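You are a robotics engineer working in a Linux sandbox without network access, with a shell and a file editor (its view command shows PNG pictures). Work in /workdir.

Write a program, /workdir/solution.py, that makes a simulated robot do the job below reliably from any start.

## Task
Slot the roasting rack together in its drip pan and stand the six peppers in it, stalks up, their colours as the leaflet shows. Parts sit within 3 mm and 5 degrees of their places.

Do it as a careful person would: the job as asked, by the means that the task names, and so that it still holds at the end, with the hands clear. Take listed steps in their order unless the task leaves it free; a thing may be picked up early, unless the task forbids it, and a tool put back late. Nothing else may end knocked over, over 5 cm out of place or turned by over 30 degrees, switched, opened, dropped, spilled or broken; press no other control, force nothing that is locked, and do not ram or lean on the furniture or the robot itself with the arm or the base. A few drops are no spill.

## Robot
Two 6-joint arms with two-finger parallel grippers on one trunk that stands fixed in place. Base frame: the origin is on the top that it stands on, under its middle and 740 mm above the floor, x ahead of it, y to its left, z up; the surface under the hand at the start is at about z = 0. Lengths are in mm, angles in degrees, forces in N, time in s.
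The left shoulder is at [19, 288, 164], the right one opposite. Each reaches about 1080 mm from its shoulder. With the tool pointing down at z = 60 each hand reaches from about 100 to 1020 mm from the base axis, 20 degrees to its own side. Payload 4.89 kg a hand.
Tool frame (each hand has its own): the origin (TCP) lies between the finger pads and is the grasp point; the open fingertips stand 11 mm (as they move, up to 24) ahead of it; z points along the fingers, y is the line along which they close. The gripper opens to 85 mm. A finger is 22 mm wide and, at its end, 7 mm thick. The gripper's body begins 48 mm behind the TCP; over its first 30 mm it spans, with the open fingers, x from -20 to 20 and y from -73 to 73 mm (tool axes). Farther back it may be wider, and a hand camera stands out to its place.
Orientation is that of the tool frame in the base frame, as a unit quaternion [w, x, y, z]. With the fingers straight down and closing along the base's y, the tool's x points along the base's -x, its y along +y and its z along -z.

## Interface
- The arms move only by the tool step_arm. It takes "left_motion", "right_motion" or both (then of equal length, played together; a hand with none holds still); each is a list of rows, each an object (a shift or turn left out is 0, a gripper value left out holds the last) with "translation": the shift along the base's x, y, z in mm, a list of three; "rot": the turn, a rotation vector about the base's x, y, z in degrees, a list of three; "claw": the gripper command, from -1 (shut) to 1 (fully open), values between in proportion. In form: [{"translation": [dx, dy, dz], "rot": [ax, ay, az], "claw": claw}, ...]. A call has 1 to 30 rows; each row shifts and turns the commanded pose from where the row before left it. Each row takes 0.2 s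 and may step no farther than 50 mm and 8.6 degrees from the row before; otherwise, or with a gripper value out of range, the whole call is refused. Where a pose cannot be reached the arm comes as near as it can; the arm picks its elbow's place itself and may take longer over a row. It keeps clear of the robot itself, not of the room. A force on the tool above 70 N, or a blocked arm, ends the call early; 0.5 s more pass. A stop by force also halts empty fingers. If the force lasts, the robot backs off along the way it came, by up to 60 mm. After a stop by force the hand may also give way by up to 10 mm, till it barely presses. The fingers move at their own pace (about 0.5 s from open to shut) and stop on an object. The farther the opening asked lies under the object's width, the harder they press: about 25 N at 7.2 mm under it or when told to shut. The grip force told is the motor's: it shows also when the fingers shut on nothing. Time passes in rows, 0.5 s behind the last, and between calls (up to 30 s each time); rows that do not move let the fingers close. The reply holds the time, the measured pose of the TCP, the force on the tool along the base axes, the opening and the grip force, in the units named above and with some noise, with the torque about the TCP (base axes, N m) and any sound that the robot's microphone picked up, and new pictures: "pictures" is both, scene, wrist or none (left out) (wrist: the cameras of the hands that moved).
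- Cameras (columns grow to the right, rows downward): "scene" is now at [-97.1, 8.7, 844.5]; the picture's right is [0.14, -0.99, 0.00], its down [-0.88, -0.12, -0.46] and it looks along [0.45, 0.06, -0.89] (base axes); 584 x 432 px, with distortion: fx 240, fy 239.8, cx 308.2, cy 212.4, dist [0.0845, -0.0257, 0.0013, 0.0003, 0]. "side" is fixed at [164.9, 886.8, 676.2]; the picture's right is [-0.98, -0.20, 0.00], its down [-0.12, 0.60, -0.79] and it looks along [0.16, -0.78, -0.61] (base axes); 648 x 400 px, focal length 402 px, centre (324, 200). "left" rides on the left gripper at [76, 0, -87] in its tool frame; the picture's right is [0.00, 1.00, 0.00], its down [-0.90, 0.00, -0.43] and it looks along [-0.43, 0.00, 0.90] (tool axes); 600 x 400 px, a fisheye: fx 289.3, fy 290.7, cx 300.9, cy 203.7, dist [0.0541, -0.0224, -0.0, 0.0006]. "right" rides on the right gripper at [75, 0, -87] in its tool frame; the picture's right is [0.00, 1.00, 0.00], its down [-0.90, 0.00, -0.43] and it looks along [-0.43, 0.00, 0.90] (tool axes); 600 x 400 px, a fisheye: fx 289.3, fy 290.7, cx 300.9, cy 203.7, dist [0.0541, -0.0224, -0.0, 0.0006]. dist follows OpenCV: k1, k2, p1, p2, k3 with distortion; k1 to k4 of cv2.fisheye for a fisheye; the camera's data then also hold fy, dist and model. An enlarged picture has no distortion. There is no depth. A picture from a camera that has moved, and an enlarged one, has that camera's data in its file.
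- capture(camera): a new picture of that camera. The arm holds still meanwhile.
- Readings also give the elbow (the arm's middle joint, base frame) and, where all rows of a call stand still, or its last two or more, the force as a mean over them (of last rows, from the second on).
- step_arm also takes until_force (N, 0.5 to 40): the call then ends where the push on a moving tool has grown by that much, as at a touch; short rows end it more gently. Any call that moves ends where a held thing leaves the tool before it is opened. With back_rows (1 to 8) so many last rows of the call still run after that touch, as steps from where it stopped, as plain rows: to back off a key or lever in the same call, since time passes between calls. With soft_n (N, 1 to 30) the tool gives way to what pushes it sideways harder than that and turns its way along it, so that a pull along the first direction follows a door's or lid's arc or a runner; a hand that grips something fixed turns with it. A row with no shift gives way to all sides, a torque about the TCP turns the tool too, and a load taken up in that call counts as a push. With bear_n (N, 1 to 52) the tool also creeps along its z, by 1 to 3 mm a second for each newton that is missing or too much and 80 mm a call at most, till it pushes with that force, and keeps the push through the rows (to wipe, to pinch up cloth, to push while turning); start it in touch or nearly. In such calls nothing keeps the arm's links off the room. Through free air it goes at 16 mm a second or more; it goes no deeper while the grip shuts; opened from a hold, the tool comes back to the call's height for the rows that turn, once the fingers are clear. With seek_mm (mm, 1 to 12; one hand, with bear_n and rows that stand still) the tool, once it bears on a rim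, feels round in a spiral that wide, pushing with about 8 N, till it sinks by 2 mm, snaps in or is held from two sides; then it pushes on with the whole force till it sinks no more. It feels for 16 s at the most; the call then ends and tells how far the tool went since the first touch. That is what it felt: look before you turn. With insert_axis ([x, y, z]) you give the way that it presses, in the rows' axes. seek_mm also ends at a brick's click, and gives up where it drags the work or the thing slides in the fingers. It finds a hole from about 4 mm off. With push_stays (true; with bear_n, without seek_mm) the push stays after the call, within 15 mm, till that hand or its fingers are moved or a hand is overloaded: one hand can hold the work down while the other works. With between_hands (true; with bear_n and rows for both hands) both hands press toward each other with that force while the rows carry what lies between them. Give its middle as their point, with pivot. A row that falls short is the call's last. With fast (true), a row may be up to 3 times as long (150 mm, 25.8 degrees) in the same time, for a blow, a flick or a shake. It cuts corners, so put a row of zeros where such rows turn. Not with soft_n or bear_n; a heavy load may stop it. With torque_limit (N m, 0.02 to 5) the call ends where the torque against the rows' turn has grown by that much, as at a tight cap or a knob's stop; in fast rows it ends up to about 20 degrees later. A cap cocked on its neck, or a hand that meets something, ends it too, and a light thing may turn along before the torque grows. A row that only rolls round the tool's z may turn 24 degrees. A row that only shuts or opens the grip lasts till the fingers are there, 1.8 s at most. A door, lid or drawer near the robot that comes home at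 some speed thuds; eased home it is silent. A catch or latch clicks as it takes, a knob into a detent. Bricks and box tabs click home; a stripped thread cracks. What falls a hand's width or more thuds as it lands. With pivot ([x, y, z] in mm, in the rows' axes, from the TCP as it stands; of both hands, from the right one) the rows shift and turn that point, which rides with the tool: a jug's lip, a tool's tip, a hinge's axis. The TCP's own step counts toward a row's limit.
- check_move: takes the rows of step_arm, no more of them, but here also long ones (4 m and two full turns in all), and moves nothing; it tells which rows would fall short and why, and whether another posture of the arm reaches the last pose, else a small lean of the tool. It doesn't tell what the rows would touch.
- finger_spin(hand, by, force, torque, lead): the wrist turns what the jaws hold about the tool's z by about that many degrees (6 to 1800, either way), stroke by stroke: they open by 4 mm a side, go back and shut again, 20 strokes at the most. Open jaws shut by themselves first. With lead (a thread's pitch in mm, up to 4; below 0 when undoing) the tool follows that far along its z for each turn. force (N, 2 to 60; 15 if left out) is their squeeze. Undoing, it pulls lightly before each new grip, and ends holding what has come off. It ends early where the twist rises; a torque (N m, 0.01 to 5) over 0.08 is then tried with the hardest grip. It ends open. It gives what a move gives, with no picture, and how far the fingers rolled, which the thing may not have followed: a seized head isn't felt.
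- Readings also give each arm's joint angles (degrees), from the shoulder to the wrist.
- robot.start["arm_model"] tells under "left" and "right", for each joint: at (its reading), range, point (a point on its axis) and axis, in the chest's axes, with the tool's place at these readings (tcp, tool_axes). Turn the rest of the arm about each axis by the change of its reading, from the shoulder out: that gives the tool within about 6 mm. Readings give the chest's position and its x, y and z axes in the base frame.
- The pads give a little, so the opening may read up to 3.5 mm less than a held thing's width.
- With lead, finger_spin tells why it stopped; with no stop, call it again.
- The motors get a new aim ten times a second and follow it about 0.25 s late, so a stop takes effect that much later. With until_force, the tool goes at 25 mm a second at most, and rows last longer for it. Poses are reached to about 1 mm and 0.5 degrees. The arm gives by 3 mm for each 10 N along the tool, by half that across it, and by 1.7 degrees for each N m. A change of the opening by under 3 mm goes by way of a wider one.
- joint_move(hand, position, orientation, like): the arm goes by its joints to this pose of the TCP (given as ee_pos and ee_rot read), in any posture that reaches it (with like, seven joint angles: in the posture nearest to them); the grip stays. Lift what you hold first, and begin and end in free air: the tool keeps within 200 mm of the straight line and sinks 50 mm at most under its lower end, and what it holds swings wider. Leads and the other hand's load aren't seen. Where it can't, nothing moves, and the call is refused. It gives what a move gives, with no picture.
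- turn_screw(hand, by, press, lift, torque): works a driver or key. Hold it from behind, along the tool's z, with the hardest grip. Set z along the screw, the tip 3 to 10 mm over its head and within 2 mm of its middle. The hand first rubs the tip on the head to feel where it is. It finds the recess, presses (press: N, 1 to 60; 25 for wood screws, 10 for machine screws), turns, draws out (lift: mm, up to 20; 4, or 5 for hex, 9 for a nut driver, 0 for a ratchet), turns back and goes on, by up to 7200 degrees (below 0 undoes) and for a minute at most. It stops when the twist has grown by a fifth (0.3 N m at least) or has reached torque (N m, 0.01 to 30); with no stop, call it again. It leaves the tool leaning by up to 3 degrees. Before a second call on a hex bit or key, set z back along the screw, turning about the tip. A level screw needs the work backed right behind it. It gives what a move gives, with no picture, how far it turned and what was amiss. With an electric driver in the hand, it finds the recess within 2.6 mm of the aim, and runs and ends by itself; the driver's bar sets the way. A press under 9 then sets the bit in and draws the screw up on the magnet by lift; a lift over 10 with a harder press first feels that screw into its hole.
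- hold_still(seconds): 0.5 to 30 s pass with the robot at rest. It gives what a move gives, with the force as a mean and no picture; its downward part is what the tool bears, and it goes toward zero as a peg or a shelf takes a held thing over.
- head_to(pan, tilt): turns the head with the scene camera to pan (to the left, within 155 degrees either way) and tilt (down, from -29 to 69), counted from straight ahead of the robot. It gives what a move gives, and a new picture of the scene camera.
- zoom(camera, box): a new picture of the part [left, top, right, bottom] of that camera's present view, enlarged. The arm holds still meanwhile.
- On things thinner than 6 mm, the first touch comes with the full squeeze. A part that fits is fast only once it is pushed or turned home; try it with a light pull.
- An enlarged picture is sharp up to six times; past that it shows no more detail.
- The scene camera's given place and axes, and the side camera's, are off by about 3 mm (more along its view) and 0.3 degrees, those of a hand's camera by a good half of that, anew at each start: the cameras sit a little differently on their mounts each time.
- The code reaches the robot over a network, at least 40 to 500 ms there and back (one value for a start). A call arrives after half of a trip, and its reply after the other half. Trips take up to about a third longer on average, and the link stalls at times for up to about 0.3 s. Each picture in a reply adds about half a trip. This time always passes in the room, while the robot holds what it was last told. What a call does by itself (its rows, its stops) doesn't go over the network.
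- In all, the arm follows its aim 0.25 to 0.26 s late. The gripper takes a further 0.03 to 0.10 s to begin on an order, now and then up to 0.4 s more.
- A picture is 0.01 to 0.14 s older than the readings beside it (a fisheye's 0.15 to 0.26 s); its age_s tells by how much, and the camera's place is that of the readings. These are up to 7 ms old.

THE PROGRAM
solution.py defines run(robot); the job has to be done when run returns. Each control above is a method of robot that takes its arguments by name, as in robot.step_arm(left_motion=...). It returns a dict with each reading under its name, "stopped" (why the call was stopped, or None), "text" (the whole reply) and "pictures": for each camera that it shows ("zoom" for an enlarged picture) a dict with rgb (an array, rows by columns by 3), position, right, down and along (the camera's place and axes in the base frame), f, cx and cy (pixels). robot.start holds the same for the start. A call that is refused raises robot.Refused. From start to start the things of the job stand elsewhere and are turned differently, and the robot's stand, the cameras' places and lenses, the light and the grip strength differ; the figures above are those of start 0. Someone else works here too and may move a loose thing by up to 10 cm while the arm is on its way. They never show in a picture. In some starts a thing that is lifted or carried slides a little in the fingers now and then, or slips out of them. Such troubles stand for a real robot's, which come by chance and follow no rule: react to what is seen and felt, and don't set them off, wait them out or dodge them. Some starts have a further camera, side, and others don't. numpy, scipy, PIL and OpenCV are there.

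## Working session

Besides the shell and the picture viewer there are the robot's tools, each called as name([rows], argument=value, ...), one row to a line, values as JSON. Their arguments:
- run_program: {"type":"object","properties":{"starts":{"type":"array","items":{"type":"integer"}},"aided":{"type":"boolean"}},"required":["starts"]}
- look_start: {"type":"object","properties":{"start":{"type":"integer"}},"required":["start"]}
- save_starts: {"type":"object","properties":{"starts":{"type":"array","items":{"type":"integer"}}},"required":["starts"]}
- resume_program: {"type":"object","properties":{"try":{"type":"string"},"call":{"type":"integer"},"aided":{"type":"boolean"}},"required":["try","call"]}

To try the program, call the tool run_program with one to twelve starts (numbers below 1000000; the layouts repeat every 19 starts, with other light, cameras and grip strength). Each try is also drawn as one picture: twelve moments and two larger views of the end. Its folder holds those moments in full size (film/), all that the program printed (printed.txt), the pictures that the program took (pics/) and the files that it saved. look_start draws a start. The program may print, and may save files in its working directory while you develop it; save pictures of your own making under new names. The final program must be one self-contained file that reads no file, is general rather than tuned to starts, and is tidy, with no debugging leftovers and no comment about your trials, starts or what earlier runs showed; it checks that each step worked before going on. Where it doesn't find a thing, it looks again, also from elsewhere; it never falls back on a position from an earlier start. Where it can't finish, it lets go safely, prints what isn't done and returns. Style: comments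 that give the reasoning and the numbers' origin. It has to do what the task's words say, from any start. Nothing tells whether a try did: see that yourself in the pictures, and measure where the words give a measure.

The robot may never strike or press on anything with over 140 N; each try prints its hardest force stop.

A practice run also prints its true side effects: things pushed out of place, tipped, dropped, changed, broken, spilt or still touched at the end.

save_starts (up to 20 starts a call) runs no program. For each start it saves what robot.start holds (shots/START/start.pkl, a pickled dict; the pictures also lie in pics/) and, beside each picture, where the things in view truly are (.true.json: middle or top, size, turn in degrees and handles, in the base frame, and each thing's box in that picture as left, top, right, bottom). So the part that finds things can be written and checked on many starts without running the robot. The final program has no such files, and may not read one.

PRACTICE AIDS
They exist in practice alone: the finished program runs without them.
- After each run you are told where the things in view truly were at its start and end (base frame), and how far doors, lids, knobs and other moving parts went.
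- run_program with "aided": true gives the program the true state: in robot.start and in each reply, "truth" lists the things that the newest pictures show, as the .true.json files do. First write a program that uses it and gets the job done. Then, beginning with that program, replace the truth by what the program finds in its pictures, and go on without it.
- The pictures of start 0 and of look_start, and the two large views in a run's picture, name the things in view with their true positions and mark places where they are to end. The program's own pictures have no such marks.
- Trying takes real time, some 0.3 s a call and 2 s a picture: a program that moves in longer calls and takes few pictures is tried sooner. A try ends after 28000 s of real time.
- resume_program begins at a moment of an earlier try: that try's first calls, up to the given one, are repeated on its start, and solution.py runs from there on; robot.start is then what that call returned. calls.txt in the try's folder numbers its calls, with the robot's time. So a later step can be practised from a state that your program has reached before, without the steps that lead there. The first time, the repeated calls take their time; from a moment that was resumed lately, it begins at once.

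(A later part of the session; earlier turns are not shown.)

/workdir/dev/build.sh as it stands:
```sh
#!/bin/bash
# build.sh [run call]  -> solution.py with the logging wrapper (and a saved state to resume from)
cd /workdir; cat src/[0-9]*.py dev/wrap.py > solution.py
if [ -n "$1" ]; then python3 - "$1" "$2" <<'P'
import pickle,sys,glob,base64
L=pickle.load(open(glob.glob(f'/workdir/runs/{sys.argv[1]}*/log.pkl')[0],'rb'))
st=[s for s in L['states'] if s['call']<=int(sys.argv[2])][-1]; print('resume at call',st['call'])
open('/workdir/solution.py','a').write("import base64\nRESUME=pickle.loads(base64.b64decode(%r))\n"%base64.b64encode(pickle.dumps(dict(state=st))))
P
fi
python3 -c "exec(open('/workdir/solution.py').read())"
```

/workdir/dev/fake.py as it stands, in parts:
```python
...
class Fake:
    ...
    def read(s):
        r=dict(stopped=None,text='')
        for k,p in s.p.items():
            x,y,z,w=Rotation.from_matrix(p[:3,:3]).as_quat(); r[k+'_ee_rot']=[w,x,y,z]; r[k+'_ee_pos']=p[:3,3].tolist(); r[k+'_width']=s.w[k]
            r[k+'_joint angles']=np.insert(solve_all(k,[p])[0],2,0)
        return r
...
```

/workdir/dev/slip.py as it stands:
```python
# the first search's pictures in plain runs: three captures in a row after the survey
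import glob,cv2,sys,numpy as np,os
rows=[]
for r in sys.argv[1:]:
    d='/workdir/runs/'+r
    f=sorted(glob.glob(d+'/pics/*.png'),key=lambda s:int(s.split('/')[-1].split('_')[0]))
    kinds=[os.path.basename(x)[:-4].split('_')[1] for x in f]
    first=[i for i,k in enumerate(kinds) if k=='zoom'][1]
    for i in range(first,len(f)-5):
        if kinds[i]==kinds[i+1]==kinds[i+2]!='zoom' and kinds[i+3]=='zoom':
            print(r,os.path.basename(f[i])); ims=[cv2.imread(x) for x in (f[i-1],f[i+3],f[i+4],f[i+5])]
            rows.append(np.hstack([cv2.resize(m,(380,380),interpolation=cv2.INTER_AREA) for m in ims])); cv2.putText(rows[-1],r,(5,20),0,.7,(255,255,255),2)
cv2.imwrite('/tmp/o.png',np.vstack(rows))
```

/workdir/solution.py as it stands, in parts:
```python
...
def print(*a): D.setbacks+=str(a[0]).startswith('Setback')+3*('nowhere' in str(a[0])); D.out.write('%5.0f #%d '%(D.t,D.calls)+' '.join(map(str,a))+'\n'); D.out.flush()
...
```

```bash
cd /workdir; d=$(ls -d runs/* | tail -1); echo $d; grep -v "creep False\|sightings\|board" $d/log.txt | cut -c1-160 | head -70
```

```text
runs/037_start416
  698 #385   locate end
  747 #409   located end True err[ 0.2  0.4 -1.3] yaw-0.1 lean98.0/98
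  747 #409  slide left [ 239.2 -157.6   36.4] [  0.0   0.0 -10.0] [30.0 -0.0  0.0] False
  778 #417      touch f4 short 3.8 [-0.7, 0.5, 0.5]
  782 #420 Setback: no end lay so that it could be gripped.
  794 #427   locate end
  845 #453   located end True err[ 0.7  0.5 -0.6] yaw-0.3 lean97.5/97
  845 #453  slide left [ 349.7 -161.5   45.3] [  0.0   0.0 -10.0] [ 17.3 -10.1   0.0] True
  867 #461      touch f4 short 5.1 [-0.1, -0.4, -0.3]
  870 #462 Setback: no end lay so that it could be gripped.
  882 #469   locate end
  936 #495   located end True err[ 0.3  0.5 -1.7] yaw-0.2 lean96.3/96
  936 #495   locate green pepper
  984 #521   located green pepper True err[ 0.2  0.4 -1.9] yaw87.7 lean84.2/83
  990 #523  take end left cost 33 at [ 367.3 -171.5   15.3] tip [-33.0  -7.8  30.9] dir [ 0.0 -9.9  1.1] touch cpu 68
  999 #529      fit323 take end s0.86 n210 moved[-0.4 -0.2  0.0] err[-0.1  0.3 -1.6] yaw-0.2 lean96.0/96
 1007 #534      touch f4 short 10.8 [0.0, -2.1, 1.0]
 1012 #537 Setback: the left hand did not close on the end.
 1024 #544   locate end
 1169 #619   located end True err[ 0.4  0.8 -1.1] yaw0.1 lean90.1/90
 1169 #619   locate red pepper
 1207 #643   located red pepper True err[ 0.7  0.7 -0.5] yaw80.7 lean82.7/83
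 1207 #643   locate green pepper
 1251 #668   located green pepper True err[ 1.0  0.4 -1.4] yaw81.0 lean84.4/83
 1251 #668  slide left [ 367.4 -186.2   39.8] [  0.0   0.0 -10.0] [-10.0 -17.3   0.0] True
 1272 #676      touch f4 short 4.4 [0.3, -0.2, 0.5]
 1275 #677 Setback: no end lay so that it could be gripped.
 1286 #684   locate end
 1336 #710   located end True err[ 0.9  0.2 -1.0] yaw0.1 lean89.7/90
 1336 #710   locate red pepper
 1377 #735   located red pepper True err[ 0.9  1.6 -0.0] yaw81.2 lean82.7/83
 1377 #735   locate yellow pepper
 1417 #760   located yellow pepper True err[1.0 0.6 0.5] yaw81.1 lean82.2/83
 1417 #760   locate green pepper
 1464 #785   located green pepper True err[ 0.5  0.7 -1.1] yaw81.8 lean83.7/83
 1470 #787  take end left cost 33 at [ 358.9 -202.8   11.0] tip [-33.0  -2.1  30.0] dir [  0.0 -10.0  -0.1] touch cpu 142
 1476 #792      fit817 take end s0.83 n198 moved[ 0.1 -0.3  0.1] err[ 0.9 -0.2 -0.9] yaw0.1 lean89.8/90
 1486 #797      touch f4 short 2.7 [0.6, 1.4, 1.0]
 1489 #799    gripped w=59.8
 1491 #800  hand_over left end
 1507 #808      fit818(1) measure end s0.61 n299 moved[-0.7  1.3  1.1] 0.4deg err[ 1.1  0.4 -0.4] yaw0.3 lean38.5/38
 1507 #808  take end right cost 10 at [ 379.1 -198.6  140.6] tip [ 0.8  0.0 42.0] dir [-3.4 -0.0 -9.4]  cpu 144
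 1519 #814      fit819(1) measure end s0.59 n260 moved[-0.3  0.2  0.5] 0.3deg err[0.7 0.6 0.1] yaw0.3 lean38.2/38
 1528 #819    gripped w=4.1
 1532 #822  insert right end
 1553 #832      fit822(1) measure end s0.64 n260 moved[ 0.3 -0.7 -0.3] 0.1deg err[-0.5  0.1 -0.5] yaw-0.4 lean0.3/0
 1561 #838      touch f4 short 20.2 [-0.4, -0.2, -0.3]
 1562 #841      fit825(1) measure end s0.65 n244 moved[ 0.3  0.0 -0.5] 0.2deg err[ 0.2  0.3 -0.9] yaw-0.3 lean0.3/0
 1565 #842      touch f4 short 10.9 [0.4, 0.8, -0.8]
 1566 #845      fit828(1) measure end s0.65 n236 moved[ 0.2 -0.0 -0.1] 0.1deg err[ 0.4  0.2 -1.1] yaw-0.4 lean0.3/0
 1570 #849      fit831(1) measure end s0.68 n221 moved[ 0.1 -0.3  0.2] 0.2deg err[ 0.7 -0.1 -0.5] yaw-0.3 lean0.5/1
 1570 #849    lower True height -0.5 w=4.1
 1576 #855      fit834 sits end s0.72 n285 moved[-0.7 -0.2 -0.3] err[ 0.1 -0.2 -0.3] yaw-0.2 lean0.3/0
 1576 #855  ==> accept end True
 1576 #855 STEP DONE
 1576 #855 CRASH Traceback (most recent call last):
  File "solution.py", line 2558, in run
    _run(P)
    ~~~~^^^
  File "solution.py", line 2444, in run
    job.build()
    ~~~~~~~~~^^
  File "solution.py", line 2434, in build
    if all(self.fill(*step) for step in self.steps(holes=())) and self.shop.pan.pose is not None:
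       ~~~^^^^^^^^^^^^^^^^^^^^^^^^^^^^^^^^^^^^^^^^^^^^^^^^^^^
  File "solution.py", line 2434, in <genexpr>
    if all(self.fill(*step) for step in self.steps(holes=())) and self.shop.pan.pose is not None:
           ~~~~~~~~~^^^^^^^
  File "solution.py", line 2428, in fill
    self.persist(functools.partial(self.advance, name, seat), functools.partial(shop.is_filled, seat), 20)
```

```bash
cd /workdir; awk 'length>120 {print FILENAME": "FNR": "length}' src/*.py; cat src/[0-9]*.py > solution.py; python3 -c "exec(open('/workdir/solution.py').read())"; rm -rf /tmp/src_038; cp -r src /tmp/src_038; md5sum solution.py; cat dev/check.py; python3 -c "print([s%19 for s in range(570,582)])"
```

```text
33f1186cd9266363e9e5e8c8a7536211  solution.py
# rows: start | pan x y yaw | end x y z yaw | rail | end | rail | plate | R | Y | G | G | Y | R (x y z)
import sys,numpy as np
for l in sys.stdin:
    if not l.strip(): continue
    f=[np.array(s.split(),float) for s in l.split('|')]
    p=f[1]; loc=lambda v:np.append((lambda c:(c.real,c.imag))(((v[0]-p[0])+1j*(v[1]-p[1]))*np.exp(-1j*np.radians(p[2]))),v[2])
    W=dict(e=[(95,0,46),(-95,0,46)],r=[(0,54,49),(0,-54,49)],p=[(0,0,79)],R=[(56,32,67),(-56,-32,67)],Y=[(0,32,67),(0,-32,67)],G=[(-56,32,67),(56,-32,67)])
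    d=[];a=[];used=set()
    for k,v in zip('ererpRYGGYR',f[2:]):
        e=[np.linalg.norm(loc(v)-w) for w in W[k]]; d.append(min(e)); used.add((k,int(np.argmin(e))))
        if k in 'erp': a.append(abs((v[3]-p[2]-90*(k=='e')+90)%180-90))
    print(int(f[0][0]),'seats',len(used),'worst %.1f mm %.0f deg'%(max(d),max(a)),'OK' if len(used)==11 and max(d)<3 and max(a)<5 else 'BAD')
[0, 1, 2, 3, 4, 5, 6, 7, 8, 9, 10, 11]
```

run_program(starts=[570,571,572,573,574,575,576,577,578,579,580,581])

```text
start 570: the program ran to its end; ended at 1044 s after 513 calls; force stops 0; side effects: none; picture: runs/038_start570/film.png
truly, at the start (base frame, mm): drip pan middle [341.0, 107.0, 13.0], turned -89.0 degrees; rack end middle [340.0, -60.0, 51.0], turned 0.0 degrees; rack rail middle [228.0, 405.0, 26.0], turned -94.0 degrees; rack end middle [340.0, -107.0, 51.0], turned 0.0 degrees; rack rail middle [276.0, 401.0, 26.0], turned -94.0 degrees; holed plate middle [378.0, 395.0, 24.0], turned -94.0 degrees; red pepper middle [398.0, -223.0, 24.0], turned -4.0 degrees; yellow pepper middle [282.0, -170.0, 24.0], turned 4.0 degrees; green pepper middle [282.0, -276.0, 24.0], turned 3.0 degrees; green pepper middle [398.0, -170.0, 24.0], turned -175.0 degrees; yellow pepper middle [398.0, -276.0, 24.0], turned 178.0 degrees; red pepper middle [282.0, -223.0, 24.0], turned 174.0 degrees; roasting rack leaflet middle [611.0, 139.0, 133.0], turned -90.0 degrees; blue dish cloth middle [331.0, -422.0, 19.0]; pepper board middle [340.0, -175.0, 12.0], turned -90.0 degrees; rack board middle [328.0, 398.0, 11.0], turned -94.0 degrees
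truly, at the end (base frame, mm): drip pan middle [341.0, 107.0, 13.0], turned -89.0 degrees; rack end middle [342.0, 12.0, 46.0], turned 1.0 degrees; rack rail middle [395.0, 108.0, 49.0], turned -89.0 degrees; rack end middle [340.0, 202.0, 46.0], turned 1.0 degrees; rack rail middle [287.0, 106.0, 49.0], turned -89.0 degrees; holed plate middle [341.0, 107.0, 79.0], turned -89.0 degrees; red pepper middle [308.0, 163.0, 67.0], turned 98.0 degrees; yellow pepper middle [373.0, 107.0, 67.0], turned -2.0 degrees; green pepper middle [309.0, 51.0, 67.0], turned 99.0 degrees; green pepper middle [372.0, 163.0, 67.0], turned 103.0 degrees; yellow pepper middle [309.0, 107.0, 67.0], turned 3.0 degrees; red pepper middle [373.0, 52.0, 67.0], turned 123.0 degrees
The rack is built and the peppers stand in it.

start 571: the program ran to its end; ended at 987 s after 522 calls; force stops 0; side effects: none; picture: runs/038_start571/film.png
truly, at the start (base frame, mm): drip pan middle [339.0, 125.0, 13.0], turned -1.0 degrees; rack end middle [340.0, -60.0, 51.0], turned 0.0 degrees; rack rail middle [240.0, 405.0, 26.0], turned -90.0 degrees; rack end middle [340.0, -107.0, 51.0], turned 0.0 degrees; rack rail middle [288.0, 405.0, 26.0], turned -90.0 degrees; holed plate middle [415.0, 406.0, 24.0], turned 92.0 degrees; red pepper middle [398.0, -223.0, 24.0], turned -4.0 degrees; yellow pepper middle [282.0, -170.0, 24.0], turned 4.0 degrees; green pepper middle [282.0, -276.0, 24.0], turned 3.0 degrees; green pepper middle [398.0, -170.0, 24.0], turned -175.0 degrees; yellow pepper middle [398.0, -276.0, 24.0], turned 178.0 degrees; red pepper middle [282.0, -223.0, 24.0], turned 174.0 degrees; roasting rack leaflet middle [605.0, 155.0, 133.0], turned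 -91.0 degrees; pepper board middle [340.0, -175.0, 12.0], turned -90.0 degrees; blue dish cloth middle [331.0, -422.0, 19.0]; rack board middle [340.0, 405.0, 11.0], turned -90.0 degrees
truly, at the end (base frame, mm): drip pan middle [339.0, 125.0, 13.0], turned -1.0 degrees; rack end middle [434.0, 124.0, 46.0], turned 89.0 degrees; rack rail middle [340.0, 180.0, 49.0], turned -2.0 degrees; rack end middle [244.0, 128.0, 46.0], turned 89.0 degrees; rack rail middle [338.0, 72.0, 49.0], turned -1.0 degrees; holed plate middle [340.0, 125.0, 79.0], turned -2.0 degrees; red pepper middle [396.0, 156.0, 67.0], turned 77.0 degrees; yellow pepper middle [340.0, 157.0, 67.0], turned -120.0 degrees; green pepper middle [284.0, 159.0, 67.0], turned 117.0 degrees; green pepper middle [395.0, 92.0, 67.0], turned 98.0 degrees; yellow pepper middle [339.0, 93.0, 67.0], turned 123.0 degrees; red pepper middle [283.0, 95.0, 67.0], turned 40.0 degrees
The rack is built and the peppers stand in it.

start 572: the program ran to its end; ended at 1053 s after 528 calls; force stops 0; side effects: none; picture: runs/038_start572/film.png
truly, at the start (base frame, mm): drip pan middle [295.0, 162.0, 13.0], turned -96.0 degrees; rack end middle [290.0, -10.0, 51.0], turned 0.0 degrees; rack rail middle [188.0, 464.0, 26.0], turned -94.0 degrees; rack end middle [290.0, -57.0, 51.0], turned 0.0 degrees; rack rail middle [236.0, 461.0, 26.0], turned -94.0 degrees; holed plate middle [337.0, 455.0, 24.0], turned -94.0 degrees; red pepper middle [348.0, -173.0, 24.0], turned -4.0 degrees; yellow pepper middle [232.0, -120.0, 24.0], turned 4.0 degrees; green pepper middle [232.0, -226.0, 24.0], turned 3.0 degrees; green pepper middle [348.0, -120.0, 24.0], turned -175.0 degrees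; yellow pepper middle [348.0, -226.0, 24.0], turned 178.0 degrees; red pepper middle [232.0, -173.0, 24.0], turned 174.0 degrees; roasting rack leaflet middle [548.0, 223.0, 133.0], turned -90.0 degrees; blue dish cloth middle [281.0, -372.0, 19.0]; rack board middle [287.0, 458.0, 11.0], turned -94.0 degrees; pepper board middle [290.0, -125.0, 12.0], turned -90.0 degrees
truly, at the end (base frame, mm): drip pan middle [295.0, 162.0, 13.0], turned -96.0 degrees; rack end middle [286.0, 68.0, 46.0], turned -6.0 degrees; rack rail middle [241.0, 168.0, 49.0], turned -96.0 degrees; rack end middle [305.0, 257.0, 46.0], turned -6.0 degrees; rack rail middle [349.0, 157.0, 49.0], turned -96.0 degrees; holed plate middle [296.0, 163.0, 79.0], turned -96.0 degrees; red pepper middle [270.0, 222.0, 67.0], turned 80.0 degrees; yellow pepper middle [328.0, 160.0, 67.0], turned 138.0 degrees; green pepper middle [258.0, 111.0, 67.0], turned 101.0 degrees; green pepper middle [333.0, 215.0, 67.0], turned -140.0 degrees; yellow pepper middle [264.0, 166.0, 67.0], turned 41.0 degrees; red pepper middle [322.0, 104.0, 67.0], turned 121.0 degrees
The rack is built and the peppers stand in it.

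start 573: the program ran to its end; ended at 1025 s after 548 calls; force stops 0; side effects: none; picture: runs/038_start573/film.png
truly, at the start (base frame, mm): drip pan middle [321.0, 165.0, 13.0], turned -83.0 degrees; rack end middle [340.0, -10.0, 51.0], turned 0.0 degrees; rack rail middle [244.0, 468.0, 26.0], turned -92.0 degrees; rack end middle [340.0, -57.0, 51.0], turned 0.0 degrees; rack rail middle [292.0, 466.0, 26.0], turned -92.0 degrees; holed plate middle [484.0, 477.0, 23.0], turned 0.0 degrees; red pepper middle [398.0, -173.0, 24.0], turned -4.0 degrees; yellow pepper middle [282.0, -120.0, 24.0], turned 4.0 degrees; green pepper middle [282.0, -226.0, 24.0], turned 3.0 degrees; green pepper middle [398.0, -120.0, 24.0], turned -175.0 degrees; yellow pepper middle [398.0, -226.0, 24.0], turned 178.0 degrees; red pepper middle [282.0, -173.0, 24.0], turned 174.0 degrees; roasting rack leaflet middle [594.0, 172.0, 133.0], turned -90.0 degrees; blue dish cloth middle [331.0, -372.0, 19.0]; rack board middle [344.0, 465.0, 11.0], turned -92.0 degrees; pepper board middle [340.0, -125.0, 12.0], turned -90.0 degrees
truly, at the end (base frame, mm): drip pan middle [321.0, 165.0, 13.0], turned -83.0 degrees; rack end middle [309.0, 260.0, 46.0], turned 7.0 degrees; rack rail middle [375.0, 172.0, 49.0], turned -82.0 degrees; rack end middle [333.0, 71.0, 46.0], turned 7.0 degrees; rack rail middle [267.0, 159.0, 49.0], turned -82.0 degrees; holed plate middle [320.0, 165.0, 79.0], turned -83.0 degrees; red pepper middle [281.0, 216.0, 67.0], turned 99.0 degrees; yellow pepper middle [289.0, 161.0, 67.0], turned 21.0 degrees; green pepper middle [296.0, 105.0, 67.0], turned 100.0 degrees; green pepper middle [345.0, 224.0, 67.0], turned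 99.0 degrees; yellow pepper middle [352.0, 169.0, 67.0], turned -140.0 degrees; red pepper middle [359.0, 113.0, 67.0], turned 58.0 degrees
The rack is built and the peppers stand in it.

start 574: the program ran to its end; ended at 980 s after 579 calls; force stops 0; side effects: none; picture: runs/038_start574/film.png
truly, at the start (base frame, mm): drip pan middle [313.0, 168.0, 13.0], turned 99.0 degrees; rack end middle [288.0, -13.0, 51.0], turned 1.0 degrees; rack rail middle [190.0, 455.0, 26.0], turned -90.0 degrees; rack end middle [289.0, -60.0, 51.0], turned 1.0 degrees; rack rail middle [238.0, 455.0, 26.0], turned -90.0 degrees; holed plate middle [340.0, 455.0, 24.0], turned -90.0 degrees; red pepper middle [349.0, -175.0, 24.0], turned -3.0 degrees; yellow pepper middle [232.0, -124.0, 24.0], turned 5.0 degrees; green pepper middle [234.0, -230.0, 24.0], turned 4.0 degrees; green pepper middle [348.0, -122.0, 24.0], turned -174.0 degrees; yellow pepper middle [350.0, -228.0, 24.0], turned 179.0 degrees; red pepper middle [233.0, -177.0, 24.0], turned 175.0 degrees; roasting rack leaflet middle [560.0, 152.0, 133.0], turned -90.0 degrees; blue dish cloth middle [281.0, -372.0, 19.0]; pepper board middle [290.0, -128.0, 12.0], turned -89.0 degrees; rack board middle [290.0, 455.0, 11.0], turned -90.0 degrees
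truly, at the end (base frame, mm): drip pan middle [313.0, 168.0, 13.0], turned 99.0 degrees; rack end middle [298.0, 262.0, 46.0], turned -171.0 degrees; rack rail middle [260.0, 160.0, 49.0], turned -81.0 degrees; rack end middle [328.0, 74.0, 46.0], turned 9.0 degrees; rack rail middle [366.0, 176.0, 49.0], turned -81.0 degrees; holed plate middle [314.0, 169.0, 79.0], turned -81.0 degrees; red pepper middle [273.0, 219.0, 67.0], turned 99.0 degrees; yellow pepper middle [345.0, 174.0, 67.0], turned -143.0 degrees; green pepper middle [291.0, 108.0, 67.0], turned 101.0 degrees; green pepper middle [336.0, 229.0, 67.0], turned 90.0 degrees; yellow pepper middle [282.0, 164.0, 67.0], turned 37.0 degrees; red pepper middle [354.0, 118.0, 67.0], turned 89.0 degrees
The rack is built and the peppers stand in it.

start 575: the program ran to its end; ended at 885 s after 541 calls; force stops 0; side effects: none; picture: runs/038_start575/film.png
truly, at the start (base frame, mm): drip pan middle [248.0, 156.0, 13.0], turned 93.0 degrees; rack end middle [290.0, -10.0, 51.0], turned 0.0 degrees; rack rail middle [196.0, 459.0, 26.0], turned -88.0 degrees; rack end middle [290.0, -57.0, 51.0], turned 0.0 degrees; rack rail middle [244.0, 461.0, 26.0], turned -88.0 degrees; holed plate middle [346.0, 464.0, 24.0], turned -88.0 degrees; red pepper middle [348.0, -173.0, 24.0], turned -4.0 degrees; yellow pepper middle [232.0, -120.0, 24.0], turned 4.0 degrees; green pepper middle [232.0, -226.0, 24.0], turned 3.0 degrees; green pepper middle [348.0, -120.0, 24.0], turned -175.0 degrees; yellow pepper middle [348.0, -226.0, 24.0], turned 178.0 degrees; red pepper middle [232.0, -173.0, 24.0], turned 174.0 degrees; roasting rack leaflet middle [542.0, 183.0, 133.0], turned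 -90.0 degrees; pepper board middle [290.0, -125.0, 12.0], turned -90.0 degrees; blue dish cloth middle [281.0, -372.0, 19.0]
truly, at the end (base frame, mm): drip pan middle [248.0, 156.0, 13.0], turned 93.0 degrees; rack end middle [253.0, 61.0, 46.0], turned 3.0 degrees; rack rail middle [194.0, 153.0, 49.0], turned -87.0 degrees; rack end middle [243.0, 251.0, 46.0], turned -177.0 degrees; rack rail middle [302.0, 159.0, 49.0], turned -87.0 degrees; holed plate middle [248.0, 156.0, 79.0], turned -87.0 degrees; red pepper middle [213.0, 210.0, 67.0], turned 178.0 degrees; yellow pepper middle [216.0, 154.0, 67.0], turned 19.0 degrees; green pepper middle [220.0, 98.0, 67.0], turned 99.0 degrees; green pepper middle [277.0, 214.0, 67.0], turned 102.0 degrees; yellow pepper middle [280.0, 158.0, 67.0], turned -120.0 degrees; red pepper middle [283.0, 102.0, 67.0], turned 122.0 degrees
The rack is built and the peppers stand in it.

start 576: the program ran to its end; ended at 920 s after 547 calls; force stops 0; side effects: none; picture: runs/038_start576/film.png
truly, at the start (base frame, mm): drip pan middle [208.0, 109.0, 13.0], turned -5.0 degrees; rack end middle [290.0, -60.0, 51.0], turned 0.0 degrees; rack rail middle [198.0, 409.0, 26.0], turned -86.0 degrees; rack end middle [290.0, -107.0, 51.0], turned 0.0 degrees; rack rail middle [245.0, 412.0, 26.0], turned -86.0 degrees; holed plate middle [347.0, 419.0, 24.0], turned -86.0 degrees; red pepper middle [348.0, -223.0, 24.0], turned -4.0 degrees; yellow pepper middle [232.0, -170.0, 24.0], turned 4.0 degrees; green pepper middle [232.0, -276.0, 24.0], turned 3.0 degrees; green pepper middle [348.0, -170.0, 24.0], turned -175.0 degrees; yellow pepper middle [348.0, -276.0, 24.0], turned 178.0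 degrees; red pepper middle [232.0, -223.0, 24.0], turned 174.0 degrees; roasting rack leaflet middle [547.0, 135.0, 133.0], turned -91.0 degrees; blue dish cloth middle [281.0, -422.0, 19.0]
truly, at the end (base frame, mm): drip pan middle [208.0, 109.0, 13.0], turned -5.0 degrees; rack end middle [114.0, 117.0, 46.0], turned 85.0 degrees; rack rail middle [203.0, 55.0, 49.0], turned -5.0 degrees; rack end middle [303.0, 99.0, 46.0], turned 85.0 degrees; rack rail middle [213.0, 162.0, 49.0], turned 175.0 degrees; holed plate middle [208.0, 108.0, 79.0], turned -5.0 degrees; red pepper middle [150.0, 82.0, 67.0], turned 159.0 degrees; yellow pepper middle [211.0, 140.0, 67.0], turned 87.0 degrees; green pepper middle [156.0, 146.0, 67.0], turned 101.0 degrees; green pepper middle [261.0, 71.0, 67.0], turned 80.0 degrees; yellow pepper middle [205.0, 77.0, 67.0], turned 121.0 degrees; red pepper middle [267.0, 135.0, 67.0], turned 100.0 degrees
The rack is built and the peppers stand in it.

start 577: the program ran to its end; ended at 847 s after 512 calls; force stops 0; side effects: none; picture: runs/038_start577/film.png
truly, at the start (base frame, mm): drip pan middle [285.0, 120.0, 13.0], turned 3.0 degrees; rack end middle [340.0, -60.0, 51.0], turned 0.0 degrees; rack rail middle [231.0, 402.0, 26.0], turned -95.0 degrees; rack end middle [340.0, -107.0, 51.0], turned 0.0 degrees; rack rail middle [279.0, 397.0, 26.0], turned -95.0 degrees; holed plate middle [380.0, 388.0, 24.0], turned -95.0 degrees; red pepper middle [398.0, -223.0, 24.0], turned -4.0 degrees; yellow pepper middle [282.0, -170.0, 24.0], turned 4.0 degrees; green pepper middle [282.0, -276.0, 24.0], turned 3.0 degrees; green pepper middle [398.0, -170.0, 24.0], turned -175.0 degrees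; yellow pepper middle [398.0, -276.0, 24.0], turned 178.0 degrees; red pepper middle [282.0, -223.0, 24.0], turned 174.0 degrees; roasting rack leaflet middle [582.0, 144.0, 133.0], turned -90.0 degrees; rack board middle [331.0, 393.0, 11.0], turned -95.0 degrees; blue dish cloth middle [331.0, -422.0, 19.0]; pepper board middle [340.0, -175.0, 12.0], turned -90.0 degrees
truly, at the end (base frame, mm): drip pan middle [285.0, 120.0, 13.0], turned 3.0 degrees; rack end middle [380.0, 125.0, 46.0], turned 93.0 degrees; rack rail middle [288.0, 67.0, 49.0], turned -177.0 degrees; rack end middle [190.0, 116.0, 46.0], turned 93.0 degrees; rack rail middle [283.0, 175.0, 49.0], turned -177.0 degrees; holed plate middle [285.0, 121.0, 79.0], turned -177.0 degrees; red pepper middle [230.0, 86.0, 67.0], turned 67.0 degrees; yellow pepper middle [283.0, 153.0, 67.0], turned 103.0 degrees; green pepper middle [227.0, 150.0, 67.0], turned 101.0 degrees; green pepper middle [342.0, 92.0, 67.0], turned 83.0 degrees; yellow pepper middle [286.0, 89.0, 67.0], turned 100.0 degrees; red pepper middle [339.0, 156.0, 67.0], turned -106.0 degrees
The rack is built and the peppers stand in it.

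start 578: the program ran to its end; ended at 1045 s after 599 calls; force stops 0; side effects: none; picture: runs/038_start578/film.png
truly, at the start (base frame, mm): drip pan middle [310.0, 174.0, 13.0], turned -85.0 degrees; rack end middle [290.0, -10.0, 51.0], turned 0.0 degrees; rack rail middle [205.0, 462.0, 26.0], turned -89.0 degrees; rack end middle [290.0, -57.0, 51.0], turned 0.0 degrees; rack rail middle [253.0, 464.0, 26.0], turned -89.0 degrees; holed plate middle [355.0, 466.0, 24.0], turned -89.0 degrees; red pepper middle [348.0, -173.0, 24.0], turned -4.0 degrees; yellow pepper middle [232.0, -120.0, 24.0], turned 4.0 degrees; green pepper middle [232.0, -226.0, 24.0], turned 3.0 degrees; green pepper middle [348.0, -120.0, 24.0], turned -175.0 degrees; yellow pepper middle [348.0, -226.0, 24.0], turned 178.0 degrees; red pepper middle [232.0, -173.0, 24.0], turned 174.0 degrees; roasting rack leaflet middle [548.0, 258.0, 133.0], turned -90.0 degrees; pepper board middle [290.0, -125.0, 12.0], turned -90.0 degrees; blue dish cloth middle [281.0, -372.0, 19.0]; rack board middle [305.0, 465.0, 11.0], turned -89.0 degrees
truly, at the end (base frame, mm): drip pan middle [310.0, 174.0, 13.0], turned -85.0 degrees; rack end middle [302.0, 269.0, 46.0], turned 5.0 degrees; rack rail middle [257.0, 169.0, 49.0], turned -85.0 degrees; rack end middle [318.0, 79.0, 46.0], turned 5.0 degrees; rack rail middle [364.0, 179.0, 49.0], turned -85.0 degrees; holed plate middle [310.0, 174.0, 79.0], turned -85.0 degrees; red pepper middle [274.0, 227.0, 67.0], turned 94.0 degrees; yellow pepper middle [342.0, 177.0, 67.0], turned 16.0 degrees; green pepper middle [284.0, 115.0, 67.0], turned 100.0 degrees; green pepper middle [337.0, 233.0, 67.0], turned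 102.0 degrees; yellow pepper middle [279.0, 171.0, 67.0], turned 40.0 degrees; red pepper middle [347.0, 121.0, 67.0], turned 98.0 degrees
The rack is built and the peppers stand in it.

start 579: the program ran to its end; ended at 1065 s after 557 calls; force stops 0; side effects: none; picture: runs/038_start579/film.png
truly, at the start (base frame, mm): drip pan middle [254.0, 182.0, 13.0], turned 164.0 degrees; rack end middle [340.0, -10.0, 51.0], turned 0.0 degrees; rack rail middle [240.0, 455.0, 26.0], turned -90.0 degrees; rack end middle [340.0, -57.0, 51.0], turned 0.0 degrees; rack rail middle [288.0, 455.0, 26.0], turned -90.0 degrees; holed plate middle [396.0, 462.0, 24.0], turned 78.0 degrees; red pepper middle [398.0, -173.0, 24.0], turned -4.0 degrees; yellow pepper middle [282.0, -120.0, 24.0], turned 4.0 degrees; green pepper middle [282.0, -226.0, 24.0], turned 3.0 degrees; green pepper middle [398.0, -120.0, 24.0], turned -175.0 degrees; yellow pepper middle [398.0, -226.0, 24.0], turned 178.0 degrees; red pepper middle [282.0, -173.0, 24.0], turned 174.0 degrees; roasting rack leaflet middle [609.0, 191.0, 133.0], turned -92.0 degrees; rack board middle [340.0, 455.0, 11.0], turned -90.0 degrees; blue dish cloth middle [331.0, -372.0, 19.0]; pepper board middle [340.0, -125.0, 12.0], turned -90.0 degrees
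truly, at the end (base frame, mm): drip pan middle [254.0, 182.0, 13.0], turned 164.0 degrees; rack end middle [345.0, 155.0, 46.0], turned 74.0 degrees; rack rail middle [269.0, 233.0, 49.0], turned -17.0 degrees; rack end middle [162.0, 208.0, 46.0], turned -106.0 degrees; rack rail middle [238.0, 129.0, 49.0], turned -16.0 degrees; holed plate middle [254.0, 182.0, 79.0], turned 164.0 degrees; red pepper middle [191.0, 167.0, 67.0], turned 57.0 degrees; yellow pepper middle [245.0, 151.0, 67.0], turned 101.0 degrees; green pepper middle [299.0, 135.0, 67.0], turned 100.0 degrees; green pepper middle [209.0, 228.0, 67.0], turned 82.0 degrees; yellow pepper middle [263.0, 213.0, 67.0], turned -117.0 degrees; red pepper middle [317.0, 197.0, 67.0], turned -121.0 degrees
Setback: the yellow pepper is not where it was.
The rack is built and the peppers stand in it.

start 580: the program ran to its end; ended at 936 s after 582 calls; force stops 0; side effects: none; picture: runs/038_start580/film.png
truly, at the start (base frame, mm): drip pan middle [280.0, 155.0, 13.0], turned -17.0 degrees; rack end middle [292.0, -11.0, 51.0], turned 0.0 degrees; rack rail middle [194.0, 461.0, 26.0], turned -86.0 degrees; rack end middle [292.0, -58.0, 51.0], turned 0.0 degrees; rack rail middle [242.0, 464.0, 26.0], turned -86.0 degrees; holed plate middle [341.0, 500.0, 24.0], turned -75.0 degrees; red pepper middle [350.0, -174.0, 24.0], turned -4.0 degrees; yellow pepper middle [234.0, -121.0, 24.0], turned 4.0 degrees; green pepper middle [234.0, -227.0, 24.0], turned 3.0 degrees; green pepper middle [350.0, -121.0, 24.0], turned -175.0 degrees; yellow pepper middle [350.0, -227.0, 24.0], turned 178.0 degrees; red pepper middle [234.0, -174.0, 24.0], turned 174.0 degrees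; roasting rack leaflet middle [559.0, 157.0, 133.0], turned -91.0 degrees
truly, at the end (base frame, mm): drip pan middle [280.0, 155.0, 13.0], turned -17.0 degrees; rack end middle [371.0, 128.0, 46.0], turned 73.0 degrees; rack rail middle [264.0, 103.0, 49.0], turned -16.0 degrees; rack end middle [189.0, 182.0, 46.0], turned 73.0 degrees; rack rail middle [295.0, 206.0, 49.0], turned -17.0 degrees; holed plate middle [280.0, 154.0, 79.0], turned -17.0 degrees; red pepper middle [217.0, 140.0, 67.0], turned 59.0 degrees; yellow pepper middle [289.0, 185.0, 67.0], turned -120.0 degrees; green pepper middle [325.0, 108.0, 67.0], turned 100.0 degrees; green pepper middle [235.0, 201.0, 67.0], turned 81.0 degrees; yellow pepper middle [271.0, 124.0, 67.0], turned 98.0 degrees; red pepper middle [343.0, 169.0, 67.0], turned 100.0 degrees
The rack is built and the peppers stand in it.

start 581: the program ran to its end; ended at 1145 s after 572 calls; force stops 0; side effects: none; picture: runs/038_start581/film.png
truly, at the start (base frame, mm): drip pan middle [297.0, 114.0, 13.0], turned 104.0 degrees; rack end middle [291.0, -65.0, 51.0], turned -1.0 degrees; rack rail middle [186.0, 417.0, 26.0], turned -92.0 degrees; rack end middle [290.0, -112.0, 51.0], turned -1.0 degrees; rack rail middle [234.0, 415.0, 26.0], turned -92.0 degrees; holed plate middle [336.0, 411.0, 24.0], turned -92.0 degrees; red pepper middle [346.0, -229.0, 24.0], turned -5.0 degrees; yellow pepper middle [231.0, -174.0, 24.0], turned 3.0 degrees; green pepper middle [229.0, -280.0, 24.0], turned 2.0 degrees; green pepper middle [347.0, -176.0, 24.0], turned -176.0 degrees; yellow pepper middle [346.0, -282.0, 24.0], turned 177.0 degrees; red pepper middle [231.0, -227.0,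 24.0], turned 173.0 degrees; roasting rack leaflet middle [531.0, 116.0, 133.0], turned -90.0 degrees
truly, at the end (base frame, mm): drip pan middle [297.0, 114.0, 13.0], turned 104.0 degrees; rack end middle [275.0, 206.0, 46.0], turned 14.0 degrees; rack rail middle [350.0, 126.0, 49.0], turned 104.0 degrees; rack end middle [320.0, 22.0, 46.0], turned 14.0 degrees; rack rail middle [245.0, 102.0, 49.0], turned -76.0 degrees; holed plate middle [298.0, 115.0, 79.0], turned -76.0 degrees; red pepper middle [253.0, 162.0, 67.0], turned 100.0 degrees; yellow pepper middle [329.0, 122.0, 67.0], turned 21.0 degrees; green pepper middle [316.0, 177.0, 67.0], turned 102.0 degrees; green pepper middle [280.0, 53.0, 67.0], turned 81.0 degrees; yellow pepper middle [267.0, 107.0, 67.0], turned 40.0 degrees; red pepper middle [342.0, 68.0, 67.0], turned 101.0 degrees
The rack is built and the peppers stand in it.
```

```bash
cd /workdir; for d in runs/038_*; do echo "$(basename $d): $(cat $d/printed.txt | tr '\n' ' ' | cut -c1-400)"; done
```

```text
038_start570: The rack is built and the peppers stand in it. 
038_start571: The rack is built and the peppers stand in it. 
038_start572: The rack is built and the peppers stand in it. 
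038_start573: The rack is built and the peppers stand in it. 
038_start574: The rack is built and the peppers stand in it. 
038_start575: The rack is built and the peppers stand in it. 
038_start576: The rack is built and the peppers stand in it. 
038_start577: The rack is built and the peppers stand in it. 
038_start578: The rack is built and the peppers stand in it. 
038_start579: Setback: the yellow pepper is not where it was. The rack is built and the peppers stand in it. 
038_start580: The rack is built and the peppers stand in it. 
038_start581: The rack is built and the peppers stand in it. 
```

```bash
cd /workdir; python3 dev/check.py <<'E'
570|341 107 -89|342 12 46 1|395 108 49 -89|340 202 46 1|287 106 49 -89|341 107 79 -89|308 163 67|373 107 67|309 51 67|372 163 67|309 107 67|373 52 67
571|339 125 -1|434 124 46 89|340 180 49 -2|244 128 46 89|338 72 49 -1|340 125 79 -2|396 156 67|340 157 67|284 159 67|395 92 67|339 93 67|283 95 67
572|295 162 -96|286 68 46 -6|241 168 49 -96|305 257 46 -6|349 157 49 -96|296 163 79 -96|270 222 67|328 160 67|258 111 67|333 215 67|264 166 67|322 104 67
573|321 165 -83|309 260 46 7|375 172 49 -82|333 71 46 7|267 159 49 -82|320 165 79 -83|281 216 67|289 161 67|296 105 67|345 224 67|352 169 67|359 113 67
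574|313 168 99|298 262 46 -171|260 160 49 -81|328 74 46 9|366 176 49 -81|314 169 79 -81|273 219 67|345 174 67|291 108 67|336 229 67|282 164 67|354 118 67
575|248 156 93|253 61 46 3|194 153 49 -87|243 251 46 -177|302 159 49 -87|248 156 79 -87|213 210 67|216 154 67|220 98 67|277 214 67|280 158 67|283 102 67
576|208 109 -5|114 117 46 85|203 55 49 -5|303 99 46 85|213 162 49 175|208 108 79 -5|150 82 67|211 140 67|156 146 67|261 71 67|205 77 67|267 135 67
577|285 120 3|380 125 46 93|288 67 49 -177|190 116 46 93|283 175 49 -177|285 121 79 -177|230 86 67|283 153 67|227 150 67|342 92 67|286 89 67|339 156 67
578|310 174 -85|302 269 46 5|257 169 49 -85|318 79 46 5|364 179 49 -85|310 174 79 -85|274 227 67|342 177 67|284 115 67|337 233 67|279 171 67|347 121 67
579|254 182 164|345 155 46 74|269 233 49 -17|162 208 46 -106|238 129 49 -16|254 182 79 164|191 167 67|245 151 67|299 135 67|209 228 67|263 213 67|317 197 67
580|280 155 -17|371 128 46 73|264 103 49 -16|189 182 46 73|295 206 49 -17|280 154 79 -17|217 140 67|289 185 67|325 108 67|235 201 67|271 124 67|343 169 67
581|297 114 104|275 206 46 14|350 126 49 104|320 22 46 14|245 102 49 -76|298 115 79 -76|253 162 67|329 122 67|316 177 67|280 53 67|267 107 67|342 68 67
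E
cat > dev/last.py <<'P'
import glob,cv2,numpy as np,sys
ims=[]
for d in sorted(glob.glob(f'/workdir/runs/{sys.argv[1]}_*')):
    f=sorted(glob.glob(d+'/pics/*zoom.png'),key=lambda s:int(s.split('/')[-1].split('_')[0]))
    m=cv2.resize(cv2.imread(f[-2]),(330,330),interpolation=cv2.INTER_AREA); m[-100:,-100:]=cv2.resize(cv2.imread(f[0]),(100,100),interpolation=cv2.INTER_AREA)
    cv2.putText(m,d.split('start')[-1],(5,20),0,.7,(255,255,255),2); ims.append(m)
ims+=[0*ims[0]]*(-len(ims)%4)
cv2.imwrite('/tmp/last.png',np.vstack([np.hstack(ims[k:k+4]) for k in range(0,len(ims),4)]))
P
python3 dev/last.py 038; python3 dev/slip.py 038_start579
```

```text
570 seats 11 worst 1.1 mm 0 deg OK
571 seats 11 worst 1.3 mm 1 deg OK
572 seats 11 worst 1.8 mm 0 deg OK
573 seats 11 worst 1.6 mm 1 deg OK
574 seats 11 worst 1.4 mm 0 deg OK
575 seats 11 worst 1.1 mm 0 deg OK
576 seats 11 worst 1.8 mm 0 deg OK
577 seats 11 worst 1.4 mm 0 deg OK
578 seats 11 worst 1.1 mm 0 deg OK
579 seats 11 worst 1.6 mm 1 deg OK
580 seats 11 worst 1.3 mm 1 deg OK
581 seats 11 worst 1.8 mm 0 deg OK
038_start579 383_right.png
```

View /tmp/last.png

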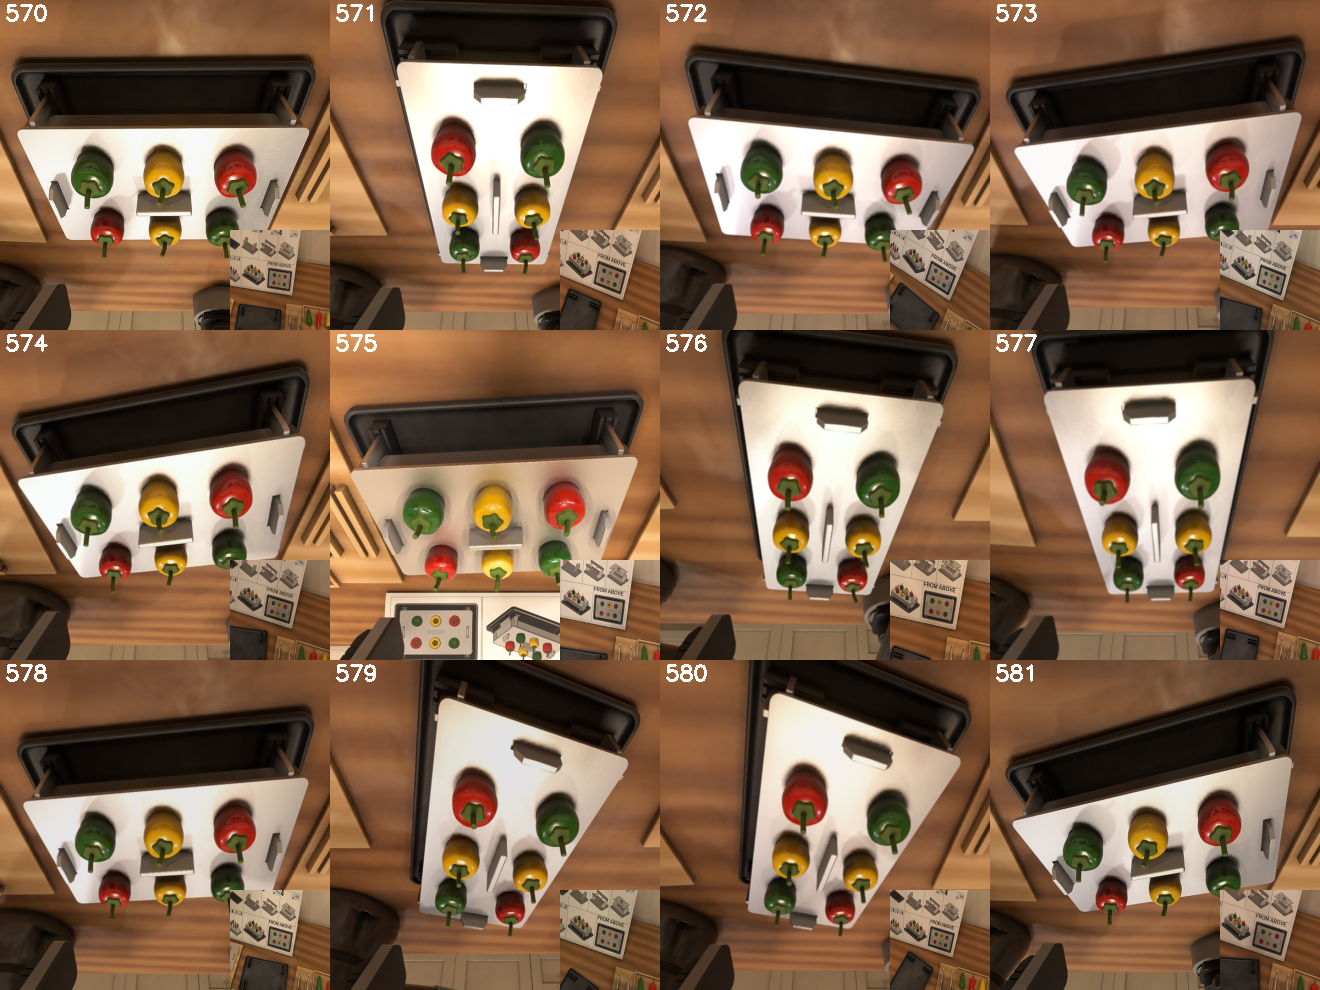

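View /tmp/o.png

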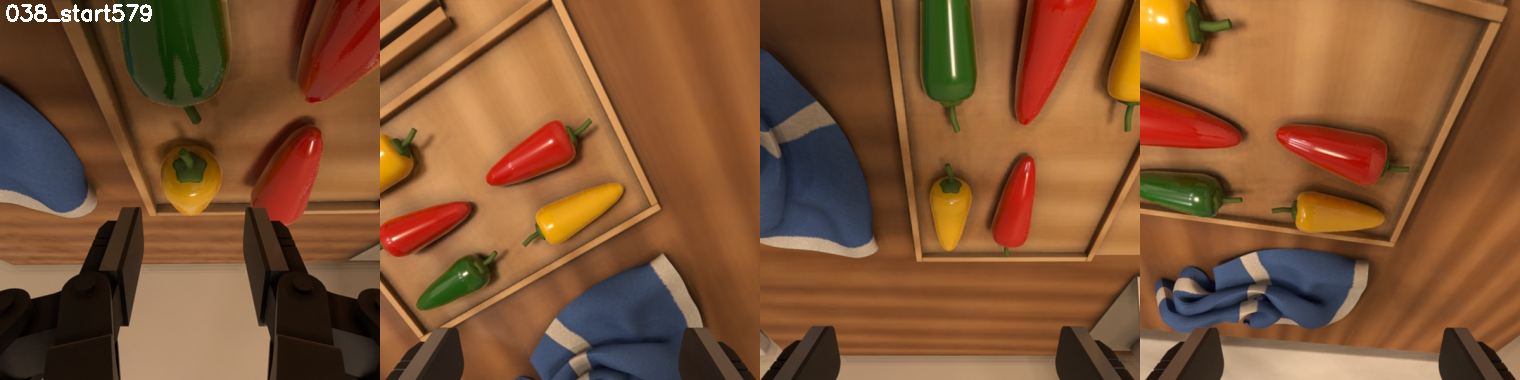

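```bash
cd /workdir; grep -h FINAL runs/02[5-9]*/log.txt runs/03*/log.txt | grep -oE "(red |yell|gree)\[[^]]* 6[5-9]\]/[0-9]+" | sed 's/.*\///' | sort -n | uniq -c; grep "sits yellow" runs/035_start412/log.txt | cut -c1-150; echo; grep -h "sits .*pepper" runs/02[5-9]*/log.txt runs/03*/log.txt | grep -oE "lean[0-9.]+/[0-9]+" | sed 's/lean//; s/\// /' | awk '$2>=3 && $2<20' | sort -k2,2n -k1,1n | tr '\n' ';'; dev/build.sh 037_start416 856
```

```text
     51 0
    134 1
     18 2
      3 3
      2 4
 1537 #807      fit570 sits yellow pepper s0.60 n46 moved[ 0.0 -0.1 -1.6] err[-0.8  0.2 -1.6] yaw0.0 lean1.4/4
 1660 #880      fit584 sits yellow pepper s0.70 n56 moved[ 0.2 -0.2  0.1] err[-0.3  0.2  0.1] yaw0.0 lean3.3/0
 1688 #894      fit587 sits yellow pepper s0.62 n113 moved[-0.0  0.0 -0.2] err[-0.5  0.4 -0.2] yaw0.0 lean1.4/0
 1892 #1020      fit612 sits yellow pepper s0.68 n111 moved[-0.1  0.0 -0.2] err[-0.9  0.3 -0.2] yaw0.0 lean2.4/4
 1892 #1020      fit614 sits yellow pepper s0.65 n102 moved[ 0.1  0.1 -0.3] err[-0.4  0.5 -0.3] yaw0.0 lean1.1/0

0.7 3;1.3 3;1.3 3;1.4 3;1.5 3;1.5 3;0.7 4;1.4 4;1.7 4;2.0 4;2.4 4;3.4 4;3.7 4;3.9 4;3.9 4;4.6 4;2.5 5;3.2 5;3.4 5;3.6 5;3.8 5;1.4 6;4.7 6;4.8 6;5.1 6;5.2 6;5.3 6;6.6 8;resume at call 822
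```

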